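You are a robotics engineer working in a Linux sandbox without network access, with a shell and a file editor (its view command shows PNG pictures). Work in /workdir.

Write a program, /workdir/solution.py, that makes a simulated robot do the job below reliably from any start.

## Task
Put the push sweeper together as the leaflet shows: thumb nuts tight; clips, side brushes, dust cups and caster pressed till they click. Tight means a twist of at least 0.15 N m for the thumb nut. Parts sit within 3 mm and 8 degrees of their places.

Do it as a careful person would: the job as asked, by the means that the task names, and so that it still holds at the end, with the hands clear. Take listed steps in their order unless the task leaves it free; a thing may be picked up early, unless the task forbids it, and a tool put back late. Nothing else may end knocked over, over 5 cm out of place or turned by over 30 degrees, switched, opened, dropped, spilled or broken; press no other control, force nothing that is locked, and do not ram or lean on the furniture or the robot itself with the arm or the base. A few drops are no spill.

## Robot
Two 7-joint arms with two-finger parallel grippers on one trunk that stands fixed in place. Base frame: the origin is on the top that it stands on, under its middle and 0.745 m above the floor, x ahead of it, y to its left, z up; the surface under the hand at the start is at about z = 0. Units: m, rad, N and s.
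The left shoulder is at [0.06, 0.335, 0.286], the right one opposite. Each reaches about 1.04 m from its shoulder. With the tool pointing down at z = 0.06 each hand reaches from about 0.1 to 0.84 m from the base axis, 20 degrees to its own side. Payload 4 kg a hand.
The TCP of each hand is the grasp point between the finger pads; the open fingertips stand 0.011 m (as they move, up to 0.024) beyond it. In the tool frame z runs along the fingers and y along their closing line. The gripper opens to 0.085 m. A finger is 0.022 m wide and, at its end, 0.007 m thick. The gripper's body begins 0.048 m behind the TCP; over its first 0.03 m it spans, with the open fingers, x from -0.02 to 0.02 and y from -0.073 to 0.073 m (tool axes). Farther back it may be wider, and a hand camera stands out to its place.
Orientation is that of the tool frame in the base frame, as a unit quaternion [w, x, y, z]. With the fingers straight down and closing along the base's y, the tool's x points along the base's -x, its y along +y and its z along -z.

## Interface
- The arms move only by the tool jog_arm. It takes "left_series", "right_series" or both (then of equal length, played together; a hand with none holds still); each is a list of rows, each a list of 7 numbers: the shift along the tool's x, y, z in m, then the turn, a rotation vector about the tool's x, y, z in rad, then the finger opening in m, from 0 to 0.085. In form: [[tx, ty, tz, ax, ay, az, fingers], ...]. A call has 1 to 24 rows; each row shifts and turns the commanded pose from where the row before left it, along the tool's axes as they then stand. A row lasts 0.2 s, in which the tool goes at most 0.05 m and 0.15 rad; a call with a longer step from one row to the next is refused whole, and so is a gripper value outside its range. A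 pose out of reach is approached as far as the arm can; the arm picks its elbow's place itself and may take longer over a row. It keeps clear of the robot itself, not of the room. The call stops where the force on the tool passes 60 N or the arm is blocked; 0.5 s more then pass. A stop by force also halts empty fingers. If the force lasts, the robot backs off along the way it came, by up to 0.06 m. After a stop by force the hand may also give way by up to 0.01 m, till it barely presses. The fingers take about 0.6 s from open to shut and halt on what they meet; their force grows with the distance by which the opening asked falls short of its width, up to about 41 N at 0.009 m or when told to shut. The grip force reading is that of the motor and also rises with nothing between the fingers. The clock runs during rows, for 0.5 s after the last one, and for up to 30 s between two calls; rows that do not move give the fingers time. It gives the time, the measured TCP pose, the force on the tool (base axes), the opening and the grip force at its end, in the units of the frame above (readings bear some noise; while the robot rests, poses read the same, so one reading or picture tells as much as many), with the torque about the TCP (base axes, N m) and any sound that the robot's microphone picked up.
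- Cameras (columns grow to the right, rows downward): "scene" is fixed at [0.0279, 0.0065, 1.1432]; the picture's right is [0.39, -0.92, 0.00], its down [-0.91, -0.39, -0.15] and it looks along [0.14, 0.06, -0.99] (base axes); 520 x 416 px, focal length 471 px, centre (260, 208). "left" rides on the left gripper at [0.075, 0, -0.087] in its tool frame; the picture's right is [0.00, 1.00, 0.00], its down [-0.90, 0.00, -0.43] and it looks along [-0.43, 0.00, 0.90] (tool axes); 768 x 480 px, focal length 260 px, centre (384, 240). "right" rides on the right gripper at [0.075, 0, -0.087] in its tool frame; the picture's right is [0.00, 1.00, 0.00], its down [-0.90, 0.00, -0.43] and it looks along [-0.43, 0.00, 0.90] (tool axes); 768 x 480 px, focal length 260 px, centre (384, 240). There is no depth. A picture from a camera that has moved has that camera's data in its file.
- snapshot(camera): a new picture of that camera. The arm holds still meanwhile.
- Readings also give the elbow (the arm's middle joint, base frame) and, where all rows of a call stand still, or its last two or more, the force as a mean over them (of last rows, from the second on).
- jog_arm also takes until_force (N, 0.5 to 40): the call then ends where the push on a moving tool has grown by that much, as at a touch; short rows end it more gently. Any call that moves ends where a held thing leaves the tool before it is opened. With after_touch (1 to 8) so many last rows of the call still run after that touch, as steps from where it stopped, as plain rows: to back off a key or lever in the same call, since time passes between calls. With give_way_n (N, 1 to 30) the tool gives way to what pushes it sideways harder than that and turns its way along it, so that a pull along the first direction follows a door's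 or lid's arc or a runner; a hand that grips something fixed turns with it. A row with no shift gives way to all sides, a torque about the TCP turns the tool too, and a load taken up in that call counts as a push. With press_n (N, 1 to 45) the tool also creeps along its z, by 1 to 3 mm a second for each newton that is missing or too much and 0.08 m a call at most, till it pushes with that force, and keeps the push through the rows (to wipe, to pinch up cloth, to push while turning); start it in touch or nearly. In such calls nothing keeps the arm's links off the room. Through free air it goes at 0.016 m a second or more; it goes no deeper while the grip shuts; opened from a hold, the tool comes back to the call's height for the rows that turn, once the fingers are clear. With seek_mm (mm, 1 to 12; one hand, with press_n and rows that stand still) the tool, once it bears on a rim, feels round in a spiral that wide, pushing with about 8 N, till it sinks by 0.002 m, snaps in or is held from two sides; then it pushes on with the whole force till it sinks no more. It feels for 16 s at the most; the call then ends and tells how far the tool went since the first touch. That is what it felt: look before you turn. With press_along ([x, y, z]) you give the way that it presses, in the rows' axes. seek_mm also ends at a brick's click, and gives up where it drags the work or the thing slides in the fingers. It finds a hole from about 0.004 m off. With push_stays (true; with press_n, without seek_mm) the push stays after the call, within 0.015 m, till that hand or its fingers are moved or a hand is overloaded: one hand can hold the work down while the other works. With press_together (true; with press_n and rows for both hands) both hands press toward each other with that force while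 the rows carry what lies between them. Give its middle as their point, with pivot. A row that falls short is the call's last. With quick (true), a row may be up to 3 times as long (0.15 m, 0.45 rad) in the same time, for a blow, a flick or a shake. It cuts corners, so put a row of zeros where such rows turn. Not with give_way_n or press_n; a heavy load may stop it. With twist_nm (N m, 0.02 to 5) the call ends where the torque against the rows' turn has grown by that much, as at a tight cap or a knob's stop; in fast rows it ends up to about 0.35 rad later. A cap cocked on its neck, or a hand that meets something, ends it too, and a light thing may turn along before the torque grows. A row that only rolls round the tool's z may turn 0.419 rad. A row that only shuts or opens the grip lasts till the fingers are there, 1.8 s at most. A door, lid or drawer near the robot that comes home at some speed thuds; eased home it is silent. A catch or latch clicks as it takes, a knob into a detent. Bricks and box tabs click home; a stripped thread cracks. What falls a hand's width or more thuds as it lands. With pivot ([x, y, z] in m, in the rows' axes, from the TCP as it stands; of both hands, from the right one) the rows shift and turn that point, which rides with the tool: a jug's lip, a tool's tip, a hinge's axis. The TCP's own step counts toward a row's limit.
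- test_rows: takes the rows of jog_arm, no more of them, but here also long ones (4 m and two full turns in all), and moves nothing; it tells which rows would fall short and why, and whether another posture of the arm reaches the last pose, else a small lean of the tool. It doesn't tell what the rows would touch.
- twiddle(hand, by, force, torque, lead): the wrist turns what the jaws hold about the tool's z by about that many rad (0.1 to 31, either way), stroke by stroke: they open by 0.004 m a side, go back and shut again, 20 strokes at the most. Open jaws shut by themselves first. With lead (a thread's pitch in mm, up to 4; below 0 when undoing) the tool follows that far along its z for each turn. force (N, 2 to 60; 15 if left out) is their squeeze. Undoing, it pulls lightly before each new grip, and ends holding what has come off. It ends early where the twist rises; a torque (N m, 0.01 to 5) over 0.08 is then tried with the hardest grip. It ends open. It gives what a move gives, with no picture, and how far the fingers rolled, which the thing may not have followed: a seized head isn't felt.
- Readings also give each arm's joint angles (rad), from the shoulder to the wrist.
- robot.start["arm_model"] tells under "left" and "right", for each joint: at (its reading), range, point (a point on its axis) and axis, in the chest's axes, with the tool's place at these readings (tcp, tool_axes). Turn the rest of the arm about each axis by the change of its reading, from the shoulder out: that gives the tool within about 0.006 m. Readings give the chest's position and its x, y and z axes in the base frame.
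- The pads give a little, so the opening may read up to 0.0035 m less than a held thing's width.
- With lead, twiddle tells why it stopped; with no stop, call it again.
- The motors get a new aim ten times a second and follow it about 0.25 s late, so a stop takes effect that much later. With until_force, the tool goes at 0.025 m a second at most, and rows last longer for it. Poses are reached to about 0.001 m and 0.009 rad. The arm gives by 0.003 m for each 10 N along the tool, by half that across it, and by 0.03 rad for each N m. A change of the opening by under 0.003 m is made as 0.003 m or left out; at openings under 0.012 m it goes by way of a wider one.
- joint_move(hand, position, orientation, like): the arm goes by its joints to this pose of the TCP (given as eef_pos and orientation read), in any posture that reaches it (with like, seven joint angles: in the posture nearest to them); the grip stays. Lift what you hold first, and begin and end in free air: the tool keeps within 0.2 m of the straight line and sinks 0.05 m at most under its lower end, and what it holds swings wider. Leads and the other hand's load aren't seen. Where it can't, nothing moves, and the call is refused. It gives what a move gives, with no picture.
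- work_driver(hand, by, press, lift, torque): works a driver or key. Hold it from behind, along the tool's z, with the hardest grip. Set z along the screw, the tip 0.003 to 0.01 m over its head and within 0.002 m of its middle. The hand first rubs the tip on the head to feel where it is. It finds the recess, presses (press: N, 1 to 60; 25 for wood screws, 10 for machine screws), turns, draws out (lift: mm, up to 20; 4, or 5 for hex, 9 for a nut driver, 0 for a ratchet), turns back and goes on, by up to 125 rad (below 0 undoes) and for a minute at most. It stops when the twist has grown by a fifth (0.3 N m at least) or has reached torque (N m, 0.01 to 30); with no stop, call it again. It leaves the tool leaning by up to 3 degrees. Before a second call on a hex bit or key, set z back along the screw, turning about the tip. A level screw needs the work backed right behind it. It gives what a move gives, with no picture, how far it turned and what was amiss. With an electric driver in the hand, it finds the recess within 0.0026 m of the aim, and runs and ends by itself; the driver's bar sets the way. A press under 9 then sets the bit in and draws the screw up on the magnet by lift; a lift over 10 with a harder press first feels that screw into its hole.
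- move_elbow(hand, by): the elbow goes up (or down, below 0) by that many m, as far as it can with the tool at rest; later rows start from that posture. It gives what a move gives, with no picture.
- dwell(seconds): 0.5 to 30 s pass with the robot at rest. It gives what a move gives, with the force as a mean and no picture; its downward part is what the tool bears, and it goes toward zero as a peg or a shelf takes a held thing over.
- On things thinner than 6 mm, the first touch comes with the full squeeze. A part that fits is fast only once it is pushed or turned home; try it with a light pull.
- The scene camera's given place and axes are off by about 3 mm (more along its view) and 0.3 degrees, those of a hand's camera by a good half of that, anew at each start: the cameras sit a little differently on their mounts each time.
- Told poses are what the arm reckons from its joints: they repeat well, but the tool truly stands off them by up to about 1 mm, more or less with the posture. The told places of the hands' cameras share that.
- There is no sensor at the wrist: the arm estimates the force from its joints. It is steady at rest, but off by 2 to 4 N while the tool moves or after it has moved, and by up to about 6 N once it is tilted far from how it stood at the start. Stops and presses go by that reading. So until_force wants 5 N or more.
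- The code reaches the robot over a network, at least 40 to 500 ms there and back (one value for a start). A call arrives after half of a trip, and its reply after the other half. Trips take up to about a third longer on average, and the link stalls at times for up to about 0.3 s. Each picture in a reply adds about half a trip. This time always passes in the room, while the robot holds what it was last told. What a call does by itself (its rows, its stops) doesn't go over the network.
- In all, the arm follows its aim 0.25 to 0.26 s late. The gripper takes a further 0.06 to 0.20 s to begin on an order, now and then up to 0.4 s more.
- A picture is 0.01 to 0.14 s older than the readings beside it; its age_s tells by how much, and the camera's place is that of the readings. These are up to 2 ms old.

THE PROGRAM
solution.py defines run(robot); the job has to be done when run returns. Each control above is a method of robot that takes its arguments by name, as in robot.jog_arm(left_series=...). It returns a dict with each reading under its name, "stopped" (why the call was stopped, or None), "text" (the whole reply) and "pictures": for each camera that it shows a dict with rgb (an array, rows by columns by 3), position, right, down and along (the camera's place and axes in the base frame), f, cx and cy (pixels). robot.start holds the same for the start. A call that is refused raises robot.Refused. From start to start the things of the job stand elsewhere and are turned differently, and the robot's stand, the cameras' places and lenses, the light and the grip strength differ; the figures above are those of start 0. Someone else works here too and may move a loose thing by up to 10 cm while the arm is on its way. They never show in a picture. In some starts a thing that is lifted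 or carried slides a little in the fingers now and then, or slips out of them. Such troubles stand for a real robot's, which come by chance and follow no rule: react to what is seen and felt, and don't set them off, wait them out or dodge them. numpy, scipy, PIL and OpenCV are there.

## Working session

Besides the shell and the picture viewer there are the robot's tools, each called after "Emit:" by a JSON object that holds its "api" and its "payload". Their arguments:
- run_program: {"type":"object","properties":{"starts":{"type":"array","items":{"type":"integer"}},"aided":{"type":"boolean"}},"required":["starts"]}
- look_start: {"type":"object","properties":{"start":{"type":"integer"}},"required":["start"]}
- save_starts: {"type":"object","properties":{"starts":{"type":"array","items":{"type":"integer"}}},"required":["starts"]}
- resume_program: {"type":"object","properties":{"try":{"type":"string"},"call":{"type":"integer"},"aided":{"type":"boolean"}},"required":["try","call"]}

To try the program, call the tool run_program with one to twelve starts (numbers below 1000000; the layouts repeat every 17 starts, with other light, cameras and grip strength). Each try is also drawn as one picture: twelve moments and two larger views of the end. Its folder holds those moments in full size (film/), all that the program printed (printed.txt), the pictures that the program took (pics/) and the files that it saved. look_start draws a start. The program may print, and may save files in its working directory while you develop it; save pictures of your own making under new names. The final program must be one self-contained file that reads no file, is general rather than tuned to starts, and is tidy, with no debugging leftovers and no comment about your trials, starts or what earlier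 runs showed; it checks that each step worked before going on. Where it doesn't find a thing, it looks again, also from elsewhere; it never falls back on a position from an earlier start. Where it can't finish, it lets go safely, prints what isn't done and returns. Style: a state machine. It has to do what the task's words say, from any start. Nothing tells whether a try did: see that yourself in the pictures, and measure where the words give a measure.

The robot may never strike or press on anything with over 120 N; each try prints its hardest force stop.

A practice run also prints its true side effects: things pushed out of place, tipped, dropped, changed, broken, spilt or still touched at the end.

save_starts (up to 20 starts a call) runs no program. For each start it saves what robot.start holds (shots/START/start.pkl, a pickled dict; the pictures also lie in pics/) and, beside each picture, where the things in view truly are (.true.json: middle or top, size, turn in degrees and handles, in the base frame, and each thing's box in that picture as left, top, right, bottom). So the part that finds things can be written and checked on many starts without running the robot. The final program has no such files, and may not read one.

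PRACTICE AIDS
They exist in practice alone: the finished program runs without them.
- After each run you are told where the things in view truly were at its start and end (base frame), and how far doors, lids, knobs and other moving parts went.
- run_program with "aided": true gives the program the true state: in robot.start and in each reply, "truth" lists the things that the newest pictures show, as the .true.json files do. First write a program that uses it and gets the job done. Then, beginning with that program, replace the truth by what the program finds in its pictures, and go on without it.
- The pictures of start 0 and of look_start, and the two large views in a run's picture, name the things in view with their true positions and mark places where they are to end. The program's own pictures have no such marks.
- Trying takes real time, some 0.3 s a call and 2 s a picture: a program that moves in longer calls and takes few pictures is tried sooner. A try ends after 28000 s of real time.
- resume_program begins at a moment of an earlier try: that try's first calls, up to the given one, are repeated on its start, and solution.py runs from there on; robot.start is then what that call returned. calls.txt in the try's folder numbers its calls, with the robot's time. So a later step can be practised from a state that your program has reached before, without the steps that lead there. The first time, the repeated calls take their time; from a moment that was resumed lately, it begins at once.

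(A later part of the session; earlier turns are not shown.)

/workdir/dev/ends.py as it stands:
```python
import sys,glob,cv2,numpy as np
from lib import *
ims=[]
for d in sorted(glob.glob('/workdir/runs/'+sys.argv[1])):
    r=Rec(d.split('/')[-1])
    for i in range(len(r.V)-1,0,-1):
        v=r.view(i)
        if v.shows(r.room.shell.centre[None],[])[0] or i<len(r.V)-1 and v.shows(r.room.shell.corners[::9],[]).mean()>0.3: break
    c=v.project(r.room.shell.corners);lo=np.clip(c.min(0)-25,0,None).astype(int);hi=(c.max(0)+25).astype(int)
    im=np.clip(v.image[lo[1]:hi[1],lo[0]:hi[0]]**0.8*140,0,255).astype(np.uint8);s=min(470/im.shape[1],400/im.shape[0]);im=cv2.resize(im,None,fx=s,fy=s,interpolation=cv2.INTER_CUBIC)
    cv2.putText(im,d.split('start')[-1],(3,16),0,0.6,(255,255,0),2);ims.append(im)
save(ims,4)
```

Emit:
{"api": "run_program", "payload": {"starts": [216443,481617,751695,833071,367550,826158,378656,870751,872741,594031,699326,103891]}}

```text
start 216443: the program ran to its end; ended at 1994 s after 1198 calls; force stops 0; side effects: none; picture: runs/035_start216443/film.png
truly, at the start (base frame, m): sweeper shell middle [0.3, -0.144, 0.023], turned -91.0 degrees; small gear middle [0.352, 0.283, 0.01], turned 127.0 degrees; middle gear middle [0.155, -0.225, 0.01], turned 138.0 degrees; large gear middle [0.31, 0.215, 0.019], turned -144.0 degrees; sweeper wheel middle [0.457, -0.499, 0.033], turned -91.0 degrees; small gear middle [0.523, -0.441, 0.01], turned -148.0 degrees; large gear middle [0.205, -0.342, 0.019], turned -48.0 degrees; sweeper wheel middle [0.455, -0.551, 0.033], turned -91.0 degrees; brush roller middle [0.458, -0.393, 0.033], turned -91.0 degrees; lint comb middle [0.117, 0.134, 0.019], turned 149.0 degrees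; gear cover middle [0.451, -0.125, 0.013], turned -94.0 degrees; axle clip middle [0.308, 0.393, 0.008], turned -98.0 degrees; dust cup middle [0.335, 0.092, 0.017], turned -180.0 degrees; thumb nut middle [0.132, 0.215, 0.008], turned 8.0 degrees; side brush middle [0.443, 0.103, 0.009], turned -83.0 degrees; axle clip middle [0.303, -0.52, 0.008], turned 128.0 degrees
truly, at the end (base frame, m): sweeper shell middle [0.298, -0.141, 0.023], turned -93.0 degrees; small gear middle [0.3, -0.231, 0.021], turned 40.0 degrees; middle gear middle [0.33, -0.067, 0.021], turned 122.0 degrees; large gear middle [0.364, -0.058, 0.03], turned 168.0 degrees; sweeper wheel middle [0.285, -0.029, 0.031], turned -93.0 degrees; small gear middle [0.309, -0.052, 0.021], turned 100.0 degrees; middle gear middle [0.323, -0.219, 0.021], turned 87.0 degrees; large gear middle [0.355, -0.231, 0.03], turned -162.0 degrees; sweeper wheel middle [0.273, -0.252, 0.031], turned 87.0 degrees; brush roller middle [0.279, -0.141, 0.031], turned 87.0 degrees; lint comb middle [0.314, -0.142, 0.023], turned -93.0 degrees; gear cover middle [0.36, -0.145, 0.034], turned 87.0 degrees; axle clip middle [0.275, -0.225, 0.037], turned 87.0 degrees; dust cup middle [0.226, -0.202, 0.021], turned -93.0 degrees; thumb nut middle [0.361, -0.118, 0.045], turned -13.0 degrees; side brush middle [0.362, -0.049, 0.047], turned 12.0 degrees
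1 msgs: the sweeper is put together cpu 291

start 481617: the program ran to its end; ended at 2726 s after 1254 calls; force stops 0; side effects: none; picture: runs/035_start481617/film.png
truly, at the start (base frame, m): sweeper shell middle [0.25, 0.113, 0.023], turned -91.0 degrees; small gear middle [0.063, 0.151, 0.01], turned 68.0 degrees; middle gear middle [0.371, 0.456, 0.01], turned -64.0 degrees; sweeper wheel middle [0.395, -0.231, 0.033], turned -88.0 degrees; small gear middle [0.166, -0.095, 0.01], turned 4.0 degrees; middle gear middle [0.094, -0.003, 0.01], turned 85.0 degrees; large gear middle [0.026, -0.148, 0.019], turned -26.0 degrees; sweeper wheel middle [0.395, -0.283, 0.033], turned -88.0 degrees; brush roller middle [0.392, -0.124, 0.033], turned -88.0 degrees; lint comb middle [0.345, 0.612, 0.019], turned 40.0 degrees; gear cover middle [0.4, 0.1, 0.013], turned -90.0 degrees; axle clip middle [0.006, 0.251, 0.008], turned -75.0 degrees; dust cup middle [0.148, 0.616, 0.017], turned 22.0 degrees; thumb nut middle [0.335, 0.392, 0.008], turned -107.0 degrees; side brush middle [0.333, 0.307, 0.009], turned 1.0 degrees; axle clip middle [0.497, -0.386, 0.008], turned -54.0 degrees
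truly, at the end (base frame, m): sweeper shell middle [0.248, 0.107, 0.023], turned -94.0 degrees; small gear middle [0.261, 0.196, 0.021], turned -134.0 degrees; middle gear middle [0.271, 0.029, 0.021], turned -86.0 degrees; large gear middle [0.303, 0.016, 0.03], turned -131.0 degrees; sweeper wheel middle [0.237, 0.22, 0.031], turned -94.0 degrees; small gear middle [0.248, 0.017, 0.021], turned 86.0 degrees; middle gear middle [0.282, 0.181, 0.021], turned 32.0 degrees; sweeper wheel middle [0.222, -0.003, 0.031], turned -93.0 degrees; brush roller middle [0.229, 0.108, 0.031], turned 86.0 degrees; lint comb middle [0.264, 0.106, 0.023], turned 86.0 degrees; gear cover middle [0.309, 0.102, 0.034], turned 86.0 degrees; axle clip middle [0.235, 0.192, 0.037], turned -94.0 degrees; dust cup middle [0.175, 0.047, 0.021], turned -94.0 degrees; thumb nut middle [0.311, 0.13, 0.045], turned 104.0 degrees; side brush middle [0.324, 0.191, 0.047], turned -81.0 degrees; axle clip middle [0.224, 0.024, 0.037], turned -94.0 degrees
1 msgs: the sweeper is put together cpu 283

start 751695: the program ran to its end; ended at 2978 s after 1413 calls; force stops 0; side effects: none; picture: runs/035_start751695/film.png
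truly, at the start (base frame, m): sweeper shell middle [0.249, -0.13, 0.023], turned -48.0 degrees; small gear middle [0.253, 0.082, 0.01], turned -37.0 degrees; middle gear middle [0.125, -0.27, 0.01], turned -69.0 degrees; large gear middle [0.048, -0.18, 0.019], turned -124.0 degrees; sweeper wheel middle [0.609, -0.244, 0.033], turned -45.0 degrees; small gear middle [0.525, -0.25, 0.01], turned -5.0 degrees; middle gear middle [0.423, -0.256, 0.01], turned -127.0 degrees; large gear middle [0.528, -0.51, 0.019], turned -115.0 degrees; sweeper wheel middle [0.646, -0.282, 0.033], turned -45.0 degrees; brush roller middle [0.534, -0.169, 0.033], turned -45.0 degrees; lint comb middle [0.073, 0.158, 0.019], turned 60.0 degrees; gear cover middle [0.369, -0.018, 0.013], turned -45.0 degrees; axle clip middle [-0.005, 0.188, 0.008], turned -169.0 degrees; dust cup middle [0.11, 0.065, 0.017], turned 56.0 degrees; thumb nut middle [-0.136, -0.019, 0.008], turned -176.0 degrees; side brush middle [0.223, 0.256, 0.009], turned -33.0 degrees
truly, at the end (base frame, m): sweeper shell middle [0.249, -0.134, 0.023], turned -51.0 degrees; small gear middle [0.31, -0.201, 0.021], turned 70.0 degrees; middle gear middle [0.223, -0.058, 0.021], turned 167.0 degrees; large gear middle [0.242, -0.028, 0.03], turned -119.0 degrees; sweeper wheel middle [0.163, -0.059, 0.031], turned -51.0 degrees; small gear middle [0.197, -0.061, 0.021], turned 40.0 degrees; middle gear middle [0.319, -0.176, 0.021], turned 105.0 degrees; sweeper wheel middle [0.304, -0.233, 0.031], turned 129.0 degrees; brush roller middle [0.234, -0.146, 0.031], turned -51.0 degrees; lint comb middle [0.261, -0.125, 0.023], turned 129.0 degrees; gear cover middle [0.297, -0.095, 0.034], turned 129.0 degrees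; axle clip middle [0.287, -0.212, 0.037], turned 128.0 degrees; dust cup middle [0.236, -0.228, 0.021], turned -51.0 degrees; thumb nut middle [0.28, -0.075, 0.045], turned -135.0 degrees; side brush middle [0.245, -0.02, 0.047], turned -20.0 degrees; axle clip middle [0.181, -0.08, 0.037], turned 129.0 degrees
3 msgs: GET_BEARINGS: the shell is not in sight | GRASP: the fingers don't find the clip as it was seen | the sweeper is put together cpu 313

start 833071: the program ran to its end; ended at 2404 s after 1334 calls; force stops 0; side effects: none; picture: runs/035_start833071/film.png
truly, at the start (base frame, m): sweeper shell middle [0.296, -0.054, 0.023], turned -92.0 degrees; small gear middle [0.343, 0.298, 0.01], turned -5.0 degrees; large gear middle [0.237, 0.14, 0.019], turned 124.0 degrees; sweeper wheel middle [0.451, -0.395, 0.033], turned -90.0 degrees; small gear middle [0.146, -0.393, 0.01], turned -39.0 degrees; middle gear middle [0.121, -0.214, 0.01], turned -117.0 degrees; large gear middle [0.098, -0.141, 0.019], turned -124.0 degrees; sweeper wheel middle [0.449, -0.448, 0.033], turned -90.0 degrees; brush roller middle [0.451, -0.289, 0.033], turned -90.0 degrees; lint comb middle [0.477, 0.343, 0.019], turned 35.0 degrees; gear cover middle [0.45, -0.05, 0.013], turned -90.0 degrees; axle clip middle [0.176, 0.349, 0.008], turned -164.0 degrees; dust cup middle [0.19, 0.265, 0.017], turned 83.0 degrees; thumb nut middle [0.139, 0.052, 0.008], turned 110.0 degrees; side brush middle [0.421, 0.156, 0.009], turned -91.0 degrees; axle clip middle [0.573, -0.45, 0.008], turned 85.0 degrees
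truly, at the end (base frame, m): sweeper shell middle [0.293, -0.051, 0.023], turned -95.0 degrees; small gear middle [0.291, -0.141, 0.021], turned -46.0 degrees; middle gear middle [0.327, 0.023, 0.021], turned -117.0 degrees; sweeper wheel middle [0.265, -0.161, 0.031], turned 85.0 degrees; small gear middle [0.306, 0.038, 0.021], turned 101.0 degrees; middle gear middle [0.315, -0.129, 0.021], turned -156.0 degrees; large gear middle [0.346, -0.142, 0.03], turned -66.0 degrees; sweeper wheel middle [0.284, 0.063, 0.031], turned -95.0 degrees; brush roller middle [0.274, -0.05, 0.031], turned 85.0 degrees; lint comb middle [0.308, -0.052, 0.023], turned 86.0 degrees; gear cover middle [0.354, -0.056, 0.034], turned -95.0 degrees; axle clip middle [0.281, 0.035, 0.037], turned 85.0 degrees; dust cup middle [0.229, 0.019, 0.021], turned -95.0 degrees; thumb nut middle [0.356, -0.029, 0.045], turned -131.0 degrees; side brush middle [0.358, 0.022, 0.047], turned 160.0 degrees; axle clip middle [0.267, -0.134, 0.037], turned 85.0 degrees
5 msgs: GRASP: the small gear has slipped out | ALIGN: the side brush has slipped out | SET_ASIDE: the dust cup has slipped out | the sweeper is put together cpu 324

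start 367550: the program ran to its end; ended at 1970 s after 1247 calls; force stops 0; side effects: none; picture: runs/035_start367550/film.png
truly, at the start (base frame, m): sweeper shell middle [0.294, -0.15, 0.023], turned -90.0 degrees; small gear middle [0.188, 0.217, 0.01], turned 171.0 degrees; middle gear middle [0.328, 0.37, 0.01], turned -154.0 degrees; large gear middle [0.221, 0.115, 0.019], turned 27.0 degrees; sweeper wheel middle [0.431, -0.469, 0.033], turned -92.0 degrees; small gear middle [0.532, -0.639, 0.01], turned 152.0 degrees; middle gear middle [0.331, -0.605, 0.01], turned 64.0 degrees; sweeper wheel middle [0.428, -0.521, 0.033], turned -92.0 degrees; brush roller middle [0.436, -0.363, 0.033], turned -92.0 degrees; lint comb middle [0.297, 0.045, 0.019], turned 16.0 degrees; gear cover middle [0.443, -0.068, 0.013], turned -89.0 degrees; axle clip middle [0.394, 0.258, 0.008], turned 137.0 degrees; dust cup middle [0.117, -0.068, 0.017], turned -39.0 degrees; thumb nut middle [0.077, 0.059, 0.008], turned 111.0 degrees; side brush middle [0.557, 0.081, 0.009], turned 56.0 degrees; axle clip middle [0.344, -0.418, 0.008], turned 4.0 degrees
truly, at the end (base frame, m): sweeper shell middle [0.295, -0.145, 0.023], turned -93.0 degrees; small gear middle [0.305, -0.055, 0.021], turned 145.0 degrees; middle gear middle [0.319, -0.222, 0.021], turned -101.0 degrees; large gear middle [0.36, -0.061, 0.03], turned 136.0 degrees; sweeper wheel middle [0.281, -0.033, 0.031], turned -93.0 degrees; small gear middle [0.296, -0.235, 0.021], turned 40.0 degrees; middle gear middle [0.327, -0.071, 0.021], turned 6.0 degrees; large gear middle [0.351, -0.235, 0.03], turned -25.0 degrees; sweeper wheel middle [0.269, -0.256, 0.031], turned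 -92.0 degrees; brush roller middle [0.275, -0.144, 0.031], turned -93.0 degrees; lint comb middle [0.31, -0.146, 0.023], turned -93.0 degrees; gear cover middle [0.356, -0.148, 0.034], turned 87.0 degrees; axle clip middle [0.271, -0.228, 0.037], turned -93.0 degrees; dust cup middle [0.229, -0.077, 0.021], turned -93.0 degrees; thumb nut middle [0.357, -0.121, 0.045], turned -33.0 degrees; side brush middle [0.368, -0.066, 0.047], turned -123.0 degrees
1 msgs: the sweeper is put together cpu 236

start 826158: the program ran to its end; ended at 1871 s after 1178 calls; force stops 0; side effects: none; picture: runs/035_start826158/film.png
truly, at the start (base frame, m): sweeper shell middle [0.297, -0.055, 0.023], turned -89.0 degrees; small gear middle [0.036, 0.168, 0.01], turned 11.0 degrees; large gear middle [0.17, 0.285, 0.019], turned 43.0 degrees; sweeper wheel middle [0.438, -0.375, 0.033], turned -90.0 degrees; small gear middle [0.361, -0.238, 0.01], turned -108.0 degrees; middle gear middle [0.555, -0.334, 0.01], turned -22.0 degrees; large gear middle [0.153, -0.069, 0.019], turned -108.0 degrees; sweeper wheel middle [0.436, -0.428, 0.033], turned -90.0 degrees; brush roller middle [0.439, -0.269, 0.033], turned -90.0 degrees; lint comb middle [0.359, 0.247, 0.019], turned -160.0 degrees; gear cover middle [0.45, -0.05, 0.013], turned -90.0 degrees; axle clip middle [0.228, 0.407, 0.008], turned 112.0 degrees; dust cup middle [0.416, 0.163, 0.017], turned -76.0 degrees; thumb nut middle [0.477, 0.317, 0.008], turned 43.0 degrees; side brush middle [0.336, 0.379, 0.009], turned 63.0 degrees; axle clip middle [0.264, -0.417, 0.008], turned -120.0 degrees
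truly, at the end (base frame, m): sweeper shell middle [0.297, -0.048, 0.023], turned -90.0 degrees; small gear middle [0.303, 0.042, 0.021], turned 178.0 degrees; middle gear middle [0.326, 0.028, 0.021], turned 133.0 degrees; large gear middle [0.358, 0.039, 0.03], turned 143.0 degrees; sweeper wheel middle [0.278, -0.16, 0.031], turned -90.0 degrees; small gear middle [0.303, -0.137, 0.021], turned -112.0 degrees; middle gear middle [0.325, -0.124, 0.021], turned -66.0 degrees; large gear middle [0.358, -0.134, 0.03], turned 131.0 degrees; sweeper wheel middle [0.279, 0.064, 0.031], turned -90.0 degrees; brush roller middle [0.278, -0.048, 0.031], turned 90.0 degrees; lint comb middle [0.313, -0.048, 0.023], turned 90.0 degrees; gear cover middle [0.358, -0.047, 0.034], turned 90.0 degrees; axle clip middle [0.278, -0.132, 0.037], turned -91.0 degrees; dust cup middle [0.228, -0.112, 0.021], turned -90.0 degrees; thumb nut middle [0.358, -0.02, 0.045], turned 97.0 degrees; side brush middle [0.365, 0.045, 0.047], turned -46.0 degrees
1 msgs: the sweeper is put together cpu 250

start 378656: the program ran to its end; ended at 2035 s after 1187 calls; force stops 0; side effects: none; picture: runs/035_start378656/film.png
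truly, at the start (base frame, m): sweeper shell middle [0.29, -0.252, 0.023], turned -87.0 degrees; small gear middle [0.126, 0.083, 0.01], turned -156.0 degrees; middle gear middle [0.152, -0.263, 0.01], turned -95.0 degrees; large gear middle [0.233, 0.105, 0.019], turned 49.0 degrees; sweeper wheel middle [0.451, -0.61, 0.033], turned -85.0 degrees; small gear middle [0.259, -0.548, 0.01], turned -85.0 degrees; middle gear middle [0.018, -0.419, 0.01], turned 64.0 degrees; large gear middle [0.339, -0.469, 0.019], turned -166.0 degrees; sweeper wheel middle [0.455, -0.662, 0.033], turned -85.0 degrees; brush roller middle [0.441, -0.504, 0.033], turned -85.0 degrees; lint comb middle [0.299, 0.06, 0.019], turned -86.0 degrees; gear cover middle [0.448, -0.252, 0.013], turned -93.0 degrees; axle clip middle [0.563, 0.057, 0.008], turned -72.0 degrees; dust cup middle [0.109, -0.081, 0.017], turned 109.0 degrees; thumb nut middle [0.217, 0.011, 0.008], turned -41.0 degrees; side brush middle [0.368, 0.035, 0.009], turned -3.0 degrees
truly, at the end (base frame, m): sweeper shell middle [0.285, -0.254, 0.023], turned -87.0 degrees; small gear middle [0.296, -0.344, 0.021], turned -148.0 degrees; middle gear middle [0.317, -0.329, 0.021], turned -101.0 degrees; large gear middle [0.351, -0.337, 0.03], turned 127.0 degrees; sweeper wheel middle [0.259, -0.143, 0.031], turned -87.0 degrees; small gear middle [0.285, -0.164, 0.021], turned 19.0 degrees; middle gear middle [0.308, -0.177, 0.021], turned 101.0 degrees; large gear middle [0.34, -0.164, 0.03], turned 170.0 degrees; sweeper wheel middle [0.273, -0.367, 0.031], turned 93.0 degrees; brush roller middle [0.266, -0.254, 0.031], turned -87.0 degrees; lint comb middle [0.3, -0.254, 0.023], turned -87.0 degrees; gear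 cover middle [0.346, -0.251, 0.034], turned -87.0 degrees; axle clip middle [0.271, -0.34, 0.037], turned -87.0 degrees; dust cup middle [0.22, -0.323, 0.021], turned -87.0 degrees; thumb nut middle [0.344, -0.224, 0.045], turned 14.0 degrees; side brush middle [0.359, -0.335, 0.047], turned -77.0 degrees
3 msgs: the clip doesn't click | ALIGN: the shell doesn't show where it should be | the sweeper is put together cpu 264

start 870751: the program ran to its end; ended at 2322 s after 1275 calls; force stops 0; side effects: none; picture: runs/035_start870751/film.png
truly, at the start (base frame, m): sweeper shell middle [0.244, -0.1, 0.023], turned -90.0 degrees; small gear middle [0.163, 0.415, 0.01], turned 162.0 degrees; sweeper wheel middle [0.401, -0.444, 0.033], turned -89.0 degrees; middle gear middle [0.108, -0.239, 0.01], turned 89.0 degrees; large gear middle [0.191, -0.406, 0.019], turned -65.0 degrees; sweeper wheel middle [0.401, -0.497, 0.033], turned -89.0 degrees; brush roller middle [0.399, -0.338, 0.033], turned -89.0 degrees; lint comb middle [0.163, 0.299, 0.019], turned -123.0 degrees; gear cover middle [0.387, -0.105, 0.013], turned -89.0 degrees; axle clip middle [0.006, 0.081, 0.008], turned 131.0 degrees; thumb nut middle [0.371, 0.088, 0.008], turned -19.0 degrees; side brush middle [0.484, 0.163, 0.009], turned 154.0 degrees; axle clip middle [0.27, -0.458, 0.008], turned -165.0 degrees; dust cup middle [0.21, -0.306, 0.017], turned 172.0 degrees; thumb nut middle [0.302, -0.296, 0.008], turned 106.0 degrees; side brush middle [0.305, -0.621, 0.009], turned -5.0 degrees
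truly, at the end (base frame, m): sweeper shell middle [0.236, -0.087, 0.023], turned -91.0 degrees; small gear middle [0.24, -0.178, 0.021], turned -53.0 degrees; middle gear middle [0.265, -0.012, 0.021], turned -129.0 degrees; large gear middle [0.296, -0.175, 0.03], turned 75.0 degrees; sweeper wheel middle [0.218, 0.025, 0.031], turned -91.0 degrees; middle gear middle [0.263, -0.164, 0.021], turned 65.0 degrees; sweeper wheel middle [0.215, -0.198, 0.031], turned 89.0 degrees; brush roller middle [0.217, -0.088, 0.031], turned 89.0 degrees; lint comb middle [0.252, -0.088, 0.023], turned 89.0 degrees; gear cover middle [0.297, -0.089, 0.034], turned -91.0 degrees; axle clip middle [0.216, -0.172, 0.037], turned -91.0 degrees; dust cup middle [0.168, -0.022, 0.021], turned -91.0 degrees; thumb nut middle [0.297, -0.115, 0.045], turned 16.0 degrees; side brush middle [0.306, 0.003, 0.047], turned -61.0 degrees; axle clip middle [0.218, -0.003, 0.037], turned 89.0 degrees; dust cup middle [0.166, -0.151, 0.021], turned -90.0 degrees
1 msgs: the sweeper is put together cpu 313

start 872741: the program ran to its end; ended at 2534 s after 1273 calls; force stops 0; side effects: none; picture: runs/035_start872741/film.png
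truly, at the start (base frame, m): sweeper shell middle [0.289, -0.072, 0.023], turned -90.0 degrees; small gear middle [0.149, 0.125, 0.01], turned -150.0 degrees; middle gear middle [0.371, 0.224, 0.01], turned 149.0 degrees; large gear middle [0.062, 0.217, 0.019], turned 93.0 degrees; sweeper wheel middle [0.452, -0.374, 0.033], turned -94.0 degrees; small gear middle [0.306, -0.554, 0.01], turned 132.0 degrees; middle gear middle [0.6, -0.32, 0.01], turned 162.0 degrees; large gear middle [0.095, -0.078, 0.019], turned 13.0 degrees; sweeper wheel middle [0.447, -0.426, 0.033], turned -94.0 degrees; brush roller middle [0.461, -0.268, 0.033], turned -94.0 degrees; lint comb middle [0.493, 0.319, 0.019], turned 7.0 degrees; gear cover middle [0.457, 0.069, 0.013], turned -95.0 degrees; axle clip middle [0.285, 0.354, 0.008], turned 19.0 degrees; dust cup middle [0.274, 0.137, 0.017], turned -180.0 degrees; thumb nut middle [0.143, 0.376, 0.008], turned -40.0 degrees; side brush middle [0.162, 0.237, 0.009], turned -31.0 degrees
truly, at the end (base frame, m): sweeper shell middle [0.31, -0.075, 0.023], turned -93.0 degrees; small gear middle [0.32, 0.015, 0.021], turned -114.0 degrees; middle gear middle [0.342, 0.0, 0.021], turned -10.0 degrees; large gear middle [0.367, -0.164, 0.03], turned -169.0 degrees; sweeper wheel middle [0.286, -0.186, 0.031], turned -91.0 degrees; small gear middle [0.312, -0.165, 0.021], turned 120.0 degrees; middle gear middle [0.335, -0.152, 0.021], turned -32.0 degrees; large gear middle [0.375, 0.009, 0.03], turned 98.0 degrees; sweeper wheel middle [0.296, 0.037, 0.031], turned -92.0 degrees; brush roller middle [0.291, -0.074, 0.031], turned 87.0 degrees; lint comb middle [0.326, -0.075, 0.023], turned 88.0 degrees; gear cover middle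 [0.37, -0.077, 0.034], turned 88.0 degrees; axle clip middle [0.294, 0.011, 0.037], turned 88.0 degrees; dust cup middle [0.238, -0.136, 0.021], turned -92.0 degrees; thumb nut middle [0.369, -0.104, 0.045], turned 78.0 degrees; side brush middle [0.375, -0.16, 0.047], turned -63.0 degrees
3 msgs: ALIGN: the small gear has slipped out | GRASP: the large gear is no longer where it was | the sweeper is put together cpu 282

start 594031: the program ran to its end; ended at 2196 s after 1233 calls; force stops 0; side effects: none; picture: runs/035_start594031/film.png
truly, at the start (base frame, m): sweeper shell middle [0.304, 0.04, 0.023], turned -90.0 degrees; small gear middle [0.125, 0.071, 0.01], turned -119.0 degrees; middle gear middle [0.416, 0.458, 0.01], turned -157.0 degrees; large gear middle [0.341, 0.417, 0.019], turned -75.0 degrees; sweeper wheel middle [0.453, -0.277, 0.033], turned -88.0 degrees; small gear middle [0.233, -0.191, 0.01], turned -22.0 degrees; middle gear middle [0.286, -0.309, 0.01], turned 62.0 degrees; large gear middle [0.146, -0.079, 0.019], turned 55.0 degrees; sweeper wheel middle [0.454, -0.33, 0.033], turned -88.0 degrees; brush roller middle [0.45, -0.171, 0.033], turned -88.0 degrees; lint comb middle [0.196, 0.271, 0.019], turned -149.0 degrees; gear cover middle [0.452, 0.047, 0.013], turned -96.0 degrees; axle clip middle [0.156, 0.366, 0.008], turned 148.0 degrees; dust cup middle [0.454, 0.384, 0.017], turned -166.0 degrees; thumb nut middle [0.21, 0.35, 0.008], turned 87.0 degrees; side brush middle [0.22, 0.547, 0.009], turned 124.0 degrees
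truly, at the end (base frame, m): sweeper shell middle [0.293, 0.051, 0.023], turned -92.0 degrees; small gear middle [0.295, -0.04, 0.021], turned 86.0 degrees; middle gear middle [0.324, 0.125, 0.021], turned -123.0 degrees; large gear middle [0.357, 0.135, 0.03], turned -93.0 degrees; sweeper wheel middle [0.269, -0.06, 0.031], turned -92.0 degrees; small gear middle [0.302, 0.14, 0.021], turned 59.0 degrees; middle gear middle [0.318, -0.027, 0.021], turned 75.0 degrees; large gear middle [0.35, -0.038, 0.03], turned -39.0 degrees; sweeper wheel middle [0.278, 0.164, 0.031], turned -92.0 degrees; brush roller middle [0.273, 0.05, 0.031], turned -92.0 degrees; lint comb middle [0.309, 0.05, 0.023], turned 87.0 degrees; gear cover middle [0.353, 0.048, 0.034], turned -92.0 degrees; axle clip middle [0.271, -0.033, 0.037], turned 88.0 degrees; dust cup middle [0.221, -0.011, 0.021], turned -92.0 degrees; thumb nut middle [0.353, 0.021, 0.045], turned -12.0 degrees; side brush middle [0.366, 0.134, 0.047], turned -93.0 degrees
1 msgs: the sweeper is put together cpu 255

start 699326: the program ran to its end; ended at 2266 s after 1317 calls; force stops 0; side effects: none; picture: runs/035_start699326/film.png
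truly, at the start (base frame, m): sweeper shell middle [0.303, -0.136, 0.023], turned -90.0 degrees; small gear middle [0.051, 0.097, 0.01], turned 159.0 degrees; middle gear middle [0.328, 0.232, 0.01], turned -47.0 degrees; sweeper wheel middle [0.451, -0.464, 0.033], turned -94.0 degrees; small gear middle [0.548, -0.48, 0.01], turned 34.0 degrees; large gear middle [0.045, -0.216, 0.019], turned -27.0 degrees; sweeper wheel middle [0.446, -0.517, 0.033], turned -94.0 degrees; brush roller middle [0.458, -0.358, 0.033], turned -94.0 degrees; lint comb middle [0.173, 0.348, 0.019], turned -70.0 degrees; gear cover middle [0.463, -0.148, 0.013], turned -89.0 degrees; axle clip middle [0.402, 0.2, 0.008], turned -24.0 degrees; dust cup middle [0.106, 0.205, 0.017], turned 176.0 degrees; thumb nut middle [0.101, 0.133, 0.008], turned 104.0 degrees; side brush middle [0.41, 0.068, 0.009], turned 3.0 degrees; axle clip middle [0.604, -0.41, 0.008], turned -56.0 degrees; dust cup middle [0.306, -0.377, 0.017], turned -33.0 degrees
truly, at the end (base frame, m): sweeper shell middle [0.3, -0.13, 0.023], turned -93.0 degrees; small gear middle [0.31, -0.04, 0.021], turned -67.0 degrees; middle gear middle [0.332, -0.055, 0.021], turned -42.0 degrees; large gear middle [0.365, -0.046, 0.03], turned 97.0 degrees; sweeper wheel middle [0.286, -0.017, 0.031], turned 87.0 degrees; small gear middle [0.301, -0.22, 0.021], turned -147.0 degrees; middle gear middle [0.324, -0.207, 0.021], turned 86.0 degrees; large gear middle [0.357, -0.219, 0.03], turned 5.0 degrees; sweeper wheel middle [0.275, -0.24, 0.031], turned 87.0 degrees; brush roller middle [0.281, -0.13, 0.031], turned 87.0 degrees; lint comb middle [0.315, -0.131, 0.023], turned -93.0 degrees; gear cover middle [0.361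, -0.133, 0.034], turned 87.0 degrees; axle clip middle [0.285, -0.045, 0.037], turned -93.0 degrees; dust cup middle [0.228, -0.191, 0.021], turned -93.0 degrees; thumb nut middle [0.362, -0.106, 0.045], turned 79.0 degrees; side brush middle [0.358, -0.052, 0.047], turned 132.0 degrees
1 msgs: the sweeper is put together cpu 286

start 103891: the program ran to its end; ended at 2094 s after 1262 calls; force stops 0; side effects: none; picture: runs/035_start103891/film.png
truly, at the start (base frame, m): sweeper shell middle [0.268, -0.048, 0.023], turned -87.0 degrees; small gear middle [0.327, 0.344, 0.01], turned 80.0 degrees; middle gear middle [0.416, 0.303, 0.01], turned 125.0 degrees; large gear middle [0.162, 0.418, 0.019], turned -177.0 degrees; sweeper wheel middle [0.451, -0.395, 0.033], turned -90.0 degrees; small gear middle [0.334, -0.247, 0.01], turned -58.0 degrees; middle gear middle [0.129, -0.241, 0.01], turned -180.0 degrees; sweeper wheel middle [0.449, -0.448, 0.033], turned -90.0 degrees; brush roller middle [0.451, -0.289, 0.033], turned -90.0 degrees; lint comb middle [0.316, 0.226, 0.019], turned 23.0 degrees; gear cover middle [0.46, -0.071, 0.013], turned -94.0 degrees; axle clip middle [0.433, 0.245, 0.008], turned -162.0 degrees; dust cup middle [0.339, 0.144, 0.017], turned -15.0 degrees; thumb nut middle [0.26, 0.169, 0.008], turned -156.0 degrees; side brush middle [0.455, 0.124, 0.009], turned 12.0 degrees; axle clip middle [0.163, -0.337, 0.008], turned 133.0 degrees
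truly, at the end (base frame, m): sweeper shell middle [0.277, -0.048, 0.023], turned -91.0 degrees; small gear middle [0.285, 0.041, 0.021], turned -8.0 degrees; middle gear middle [0.307, 0.027, 0.021], turned 118.0 degrees; large gear middle [0.34, 0.037, 0.03], turned -120.0 degrees; sweeper wheel middle [0.26, 0.063, 0.031], turned 89.0 degrees; small gear middle [0.281, -0.138, 0.021], turned 93.0 degrees; middle gear middle [0.304, -0.125, 0.021], turned 166.0 degrees; large gear middle [0.336, -0.136, 0.03], turned -16.0 degrees; sweeper wheel middle [0.255, -0.16, 0.031], turned -91.0 degrees; brush roller middle [0.258, -0.048, 0.031], turned 89.0 degrees; lint comb middle [0.292, -0.049, 0.023], turned -91.0 degrees; gear cover middle [0.339, -0.049, 0.034], turned -91.0 degrees; axle clip middle [0.26, 0.036, 0.037], turned -91.0 degrees; dust cup middle [0.207, -0.112, 0.021], turned -91.0 degrees; thumb nut middle [0.339, -0.023, 0.045], turned 64.0 degrees; side brush middle [0.348, 0.039, 0.047], turned -76.0 degrees
1 msgs: the sweeper is put together cpu 279
```

```bash
cd /workdir/dev; python ends.py '035_*'; cd ..; for d in runs/035_*; do echo $d; grep '!!' $d/log.txt; done; cp -r src src_v5
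```

```text
runs/035_start103891
[1260] !! the sweeper is put together
runs/035_start216443
[1198] !! the sweeper is put together
runs/035_start367550
[1246] !! the sweeper is put together
runs/035_start378656
[451] !! the clip doesn't click
[1001] !! ALIGN: the shell doesn't show where it should be
[1187] !! the sweeper is put together
runs/035_start481617
[1253] !! the sweeper is put together
runs/035_start594031
[1232] !! the sweeper is put together
runs/035_start699326
[1315] !! the sweeper is put together
runs/035_start751695
[2] !! GET_BEARINGS: the shell is not in sight
[430] !! GRASP: the fingers don't find the clip as it was seen
[1413] !! the sweeper is put together
runs/035_start826158
[1178] !! the sweeper is put together
runs/035_start833071
[53] !! GRASP: the small gear is no longer where it was
[136] !! GRASP: the small gear has slipped out
[1063] !! ALIGN: the side brush has slipped out
[1230] !! SET_ASIDE: the dust cup has slipped out
[1334] !! the sweeper is put together
runs/035_start870751
[1275] !! the sweeper is put together
runs/035_start872741
[91] !! ALIGN: the small gear has slipped out
[229] !! GRASP: the large gear is no longer where it was
[1272] !! the sweeper is put together
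```

View /workdir/v/a.png

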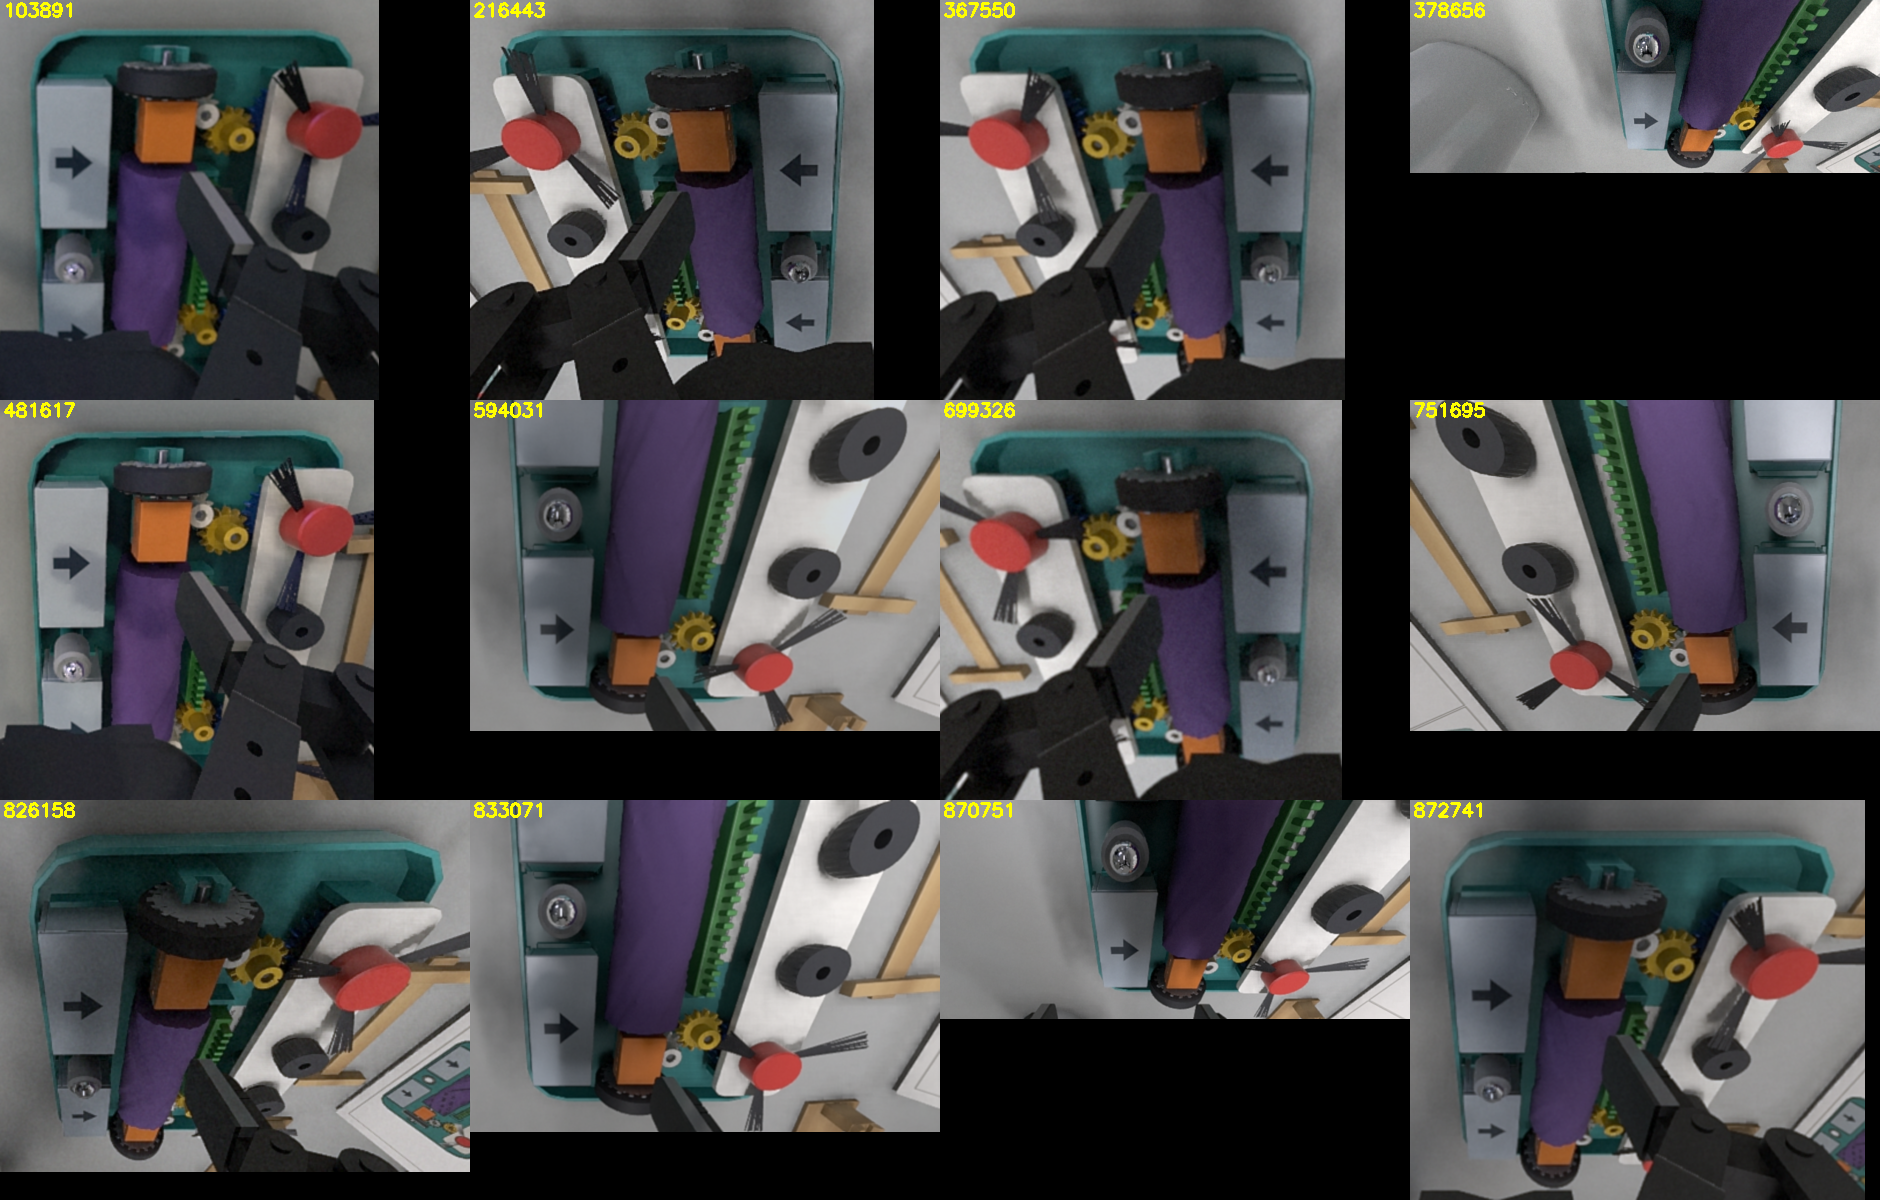

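```bash
cd /workdir; awk -F'[][]' '$2>=415 && $2<=490' runs/035_start378656/log.txt | cut -c1-170; echo ....; awk -F'[][]' '$2>=985 && $2<=1025' runs/035_start378656/log.txt | cut -c1-170
```

```text
[419]   width 26.8 missed [ 0.41 -0.38 -1.02] [-0.   0.1  0. ] [-0.6 -1.2 -0.5]
[420] ALIGN 806.4
[424]   load 0.23 0.83 [ 0.1  0.1 -4. ] 2.3 26.8 SLID
[424]   seat [ 0.75  2.85 -4.34] [-0.1 -2.1  0.1]
[426]   load 0.87 0.86 [0.1 0.1 0.1] 0.3 26.8 
[426]   seat [0.15 0.01 0.2 ] [ 0. -0. -0.]
[426] INSERT 814.3
[430]   insert 0 gap 2.3 [-0.2 -0.6] [-0.3 -0.5  1.3]
[431]   push 18 gap 0.9 [-2.6  4.5 17.3] False
[432]   push 30 gap 0.6 [-3.6  8.6 29.6] False
[432] RELEASE 824.2
[436] CHECK 830.5
[437]   placed clip 1 [0.55 0.8 ] [ 0.14 -0.04  3.22] [ 2.3  0.1 -0.7]
[437]   colour 81 0.98
[437] PRESS 830.5
[444]     blocked 4.8 [0.4 1.  8.4] to go 4.8
[446]   press 25 [-1.63  0.89  0.4 ] [-0.4 -0.4 -0.2] [-3.5  6.9 25.2] False
[447]   press 35 [-3.24  1.84  0.7 ] [-0.5 -0.7 -0.2] [-5.1  9.9 35.9] False
[448]   press 45 [-3.81  2.41  0.5 ] [-0.7 -0.8 -0.2] [-5.5 12.4 45.1] False
[451] !! the clip doesn't click
[451] CHOOSE 853.7
[451] SEARCH 853.7
[458]   located clip 0.24 [ 0.276 -0.336  0.017] up [ 0.    -1.     0.001] 
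[458]   notice ['side br0.79', 'dust cu0.90', 'cover0.85', 'caster0.44^']
[458]   notice ['cover0.94']
[458]   missed caster [ 0.394 -0.007  0.011] 0.04
[458]   notice []
[458] CHOOSE 881.3
[458] SEARCH 881.3
[467]   located clip 0.62 [ 0.278 -0.345  0.038] up [0.06  0.189 0.98 ] askew
[467] CHOOSE 937.5
[467] PLAN clip left 1.65 [-0.019 -0.086  0.029] [ 0.278 -0.345  0.038] w 26.6 lean 11 0
[467] APPROACH 937.5
[472]   notice []
[472]   seen 0 True [0. 0. 0.] [0. 0. 0.]
[472] GRASP 955.7
[474]   close 0.7 [-0.07 -0.13  0.07] [-1.4  1.3  1.6]
[483]   width 27.2 missed [-0.19  0.31  0.3 ] [-0.1  0.1 -0.1] [-0.7  0.5 -1.9]
[485] ALIGN 973.7
[487]   load 0.46 0.77 [ 0.   0.1 -0.9] 6.7 27.2 SLID
[487]   seat [-1.11 -0.29 -0.63] [-0.2  6.7 -0.1]
[488] ALIGN 977.1
[490]   load 0.73 0.73 [ 0.   0.1 -0.2] 0.2 27.2 
[490]   seat [0.56 0.07 0.22] [ 0.  0. -0.]
....
[985]   placed side brush 1 [0.42 0.82] [-0.46 -0.02 -0.11] [-0.4 -0.7  5.5]
[985]   colour 81 0.99
[985] RECORD 1698.9
[985] CHOOSE 1698.9
[985] PLAN side brush right 0.34 [ 0.061 -0.087  0.039] [0.368 0.028 0.008] w 27.8 lean 0 0
[985] APPROACH 1698.9
[987]   notice ['side br0.89', 'caster0.81^']
[987]   seen 0.89 True [-0.65  0.94  0.  ] [-0. -0. -1.]
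[987] GRASP 1703.0
[989]   close 0.88 [ 0.23  0.06 -0.04] [-0.  0. -0.]
[998]   width 27.9 missed [-0.03  0.31 -0.17] [0.  0.3 0.1] [0.6 2.1 2.8]
[999] ALIGN 1716.6
[1001]   load 0.41 0.45 [ 1.6 -0.2  0. ] 15.2 27.2 
[1001]   settled 0.47 [ 0.6 -0.5  1.2] [ 0.1 -1.  -0.4]
[1001]   shell 0.57 0.4 [ 5.67 -0.99  0.02] [ 0.2 -0.1  1.2]
[1001] !! ALIGN: the shell doesn't show where it should be
[1001] RECOVER 1719.7
[1002] FIND_SHELL 1721.3
[1004]   found shell 0.76 [ 4.44 -1.17  0.15] [ 0.1 -0.   0. ]
[1004] ALIGN 1724.5
[1006]   load 0.33 0.51 [ 1.9 -0.5  0. ] 2.8 27.2 
[1006]   settled 0.54 [ 0.7 -0.5  1.3] [ 0.2 -1.5 -0.3]
[1006]   seat [ 3.3  -1.02  0.07] [0.  0.1 0. ]
[1008]   load 0.35 0.44 [ 2.  -0.4 -0. ] 2.2 27.2 
[1008]   settled 0.5 [ 1.6 -0.5  0.4] [-0.1 -1.7 -0.3]
[1008]   seat [ 0.08 -0.11 -0.01] [ 0.  0. -0.]
[1008] INSERT 1729.8
[1012]   insert 0 gap 1.1 [ 0.2 -0.5] [-0.3  1.1  3.8]
[1013]   push 18 gap -0.1 [-0.2  1.2 18.4] False
[1014]     heard: snap
[1014]   push 30 gap -4.4 [-1.8 -0.3 28.6] True
[1014] RELEASE 1739.5
[1018] CHECK 1745.7
[1019]   placed side brush 1 [0.52 0.82] [-0.04 -0.17 -0.6 ] [0.2 0.9 9.4]
[1019]   colour 81 0.99
[1019] RECORD 1745.7
[1019] CHOOSE 1745.7
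[1025]   located caster 0.56 [0.397 0.126 0.011] up [-1.     0.001  0.004] 
[1025] CHOOSE 1758.7
[1025] PLAN caster right 4.07 staged [0.397 0.126 0.011] w 23.0 lean 30 50
[1025] APPROACH 1758.7
```

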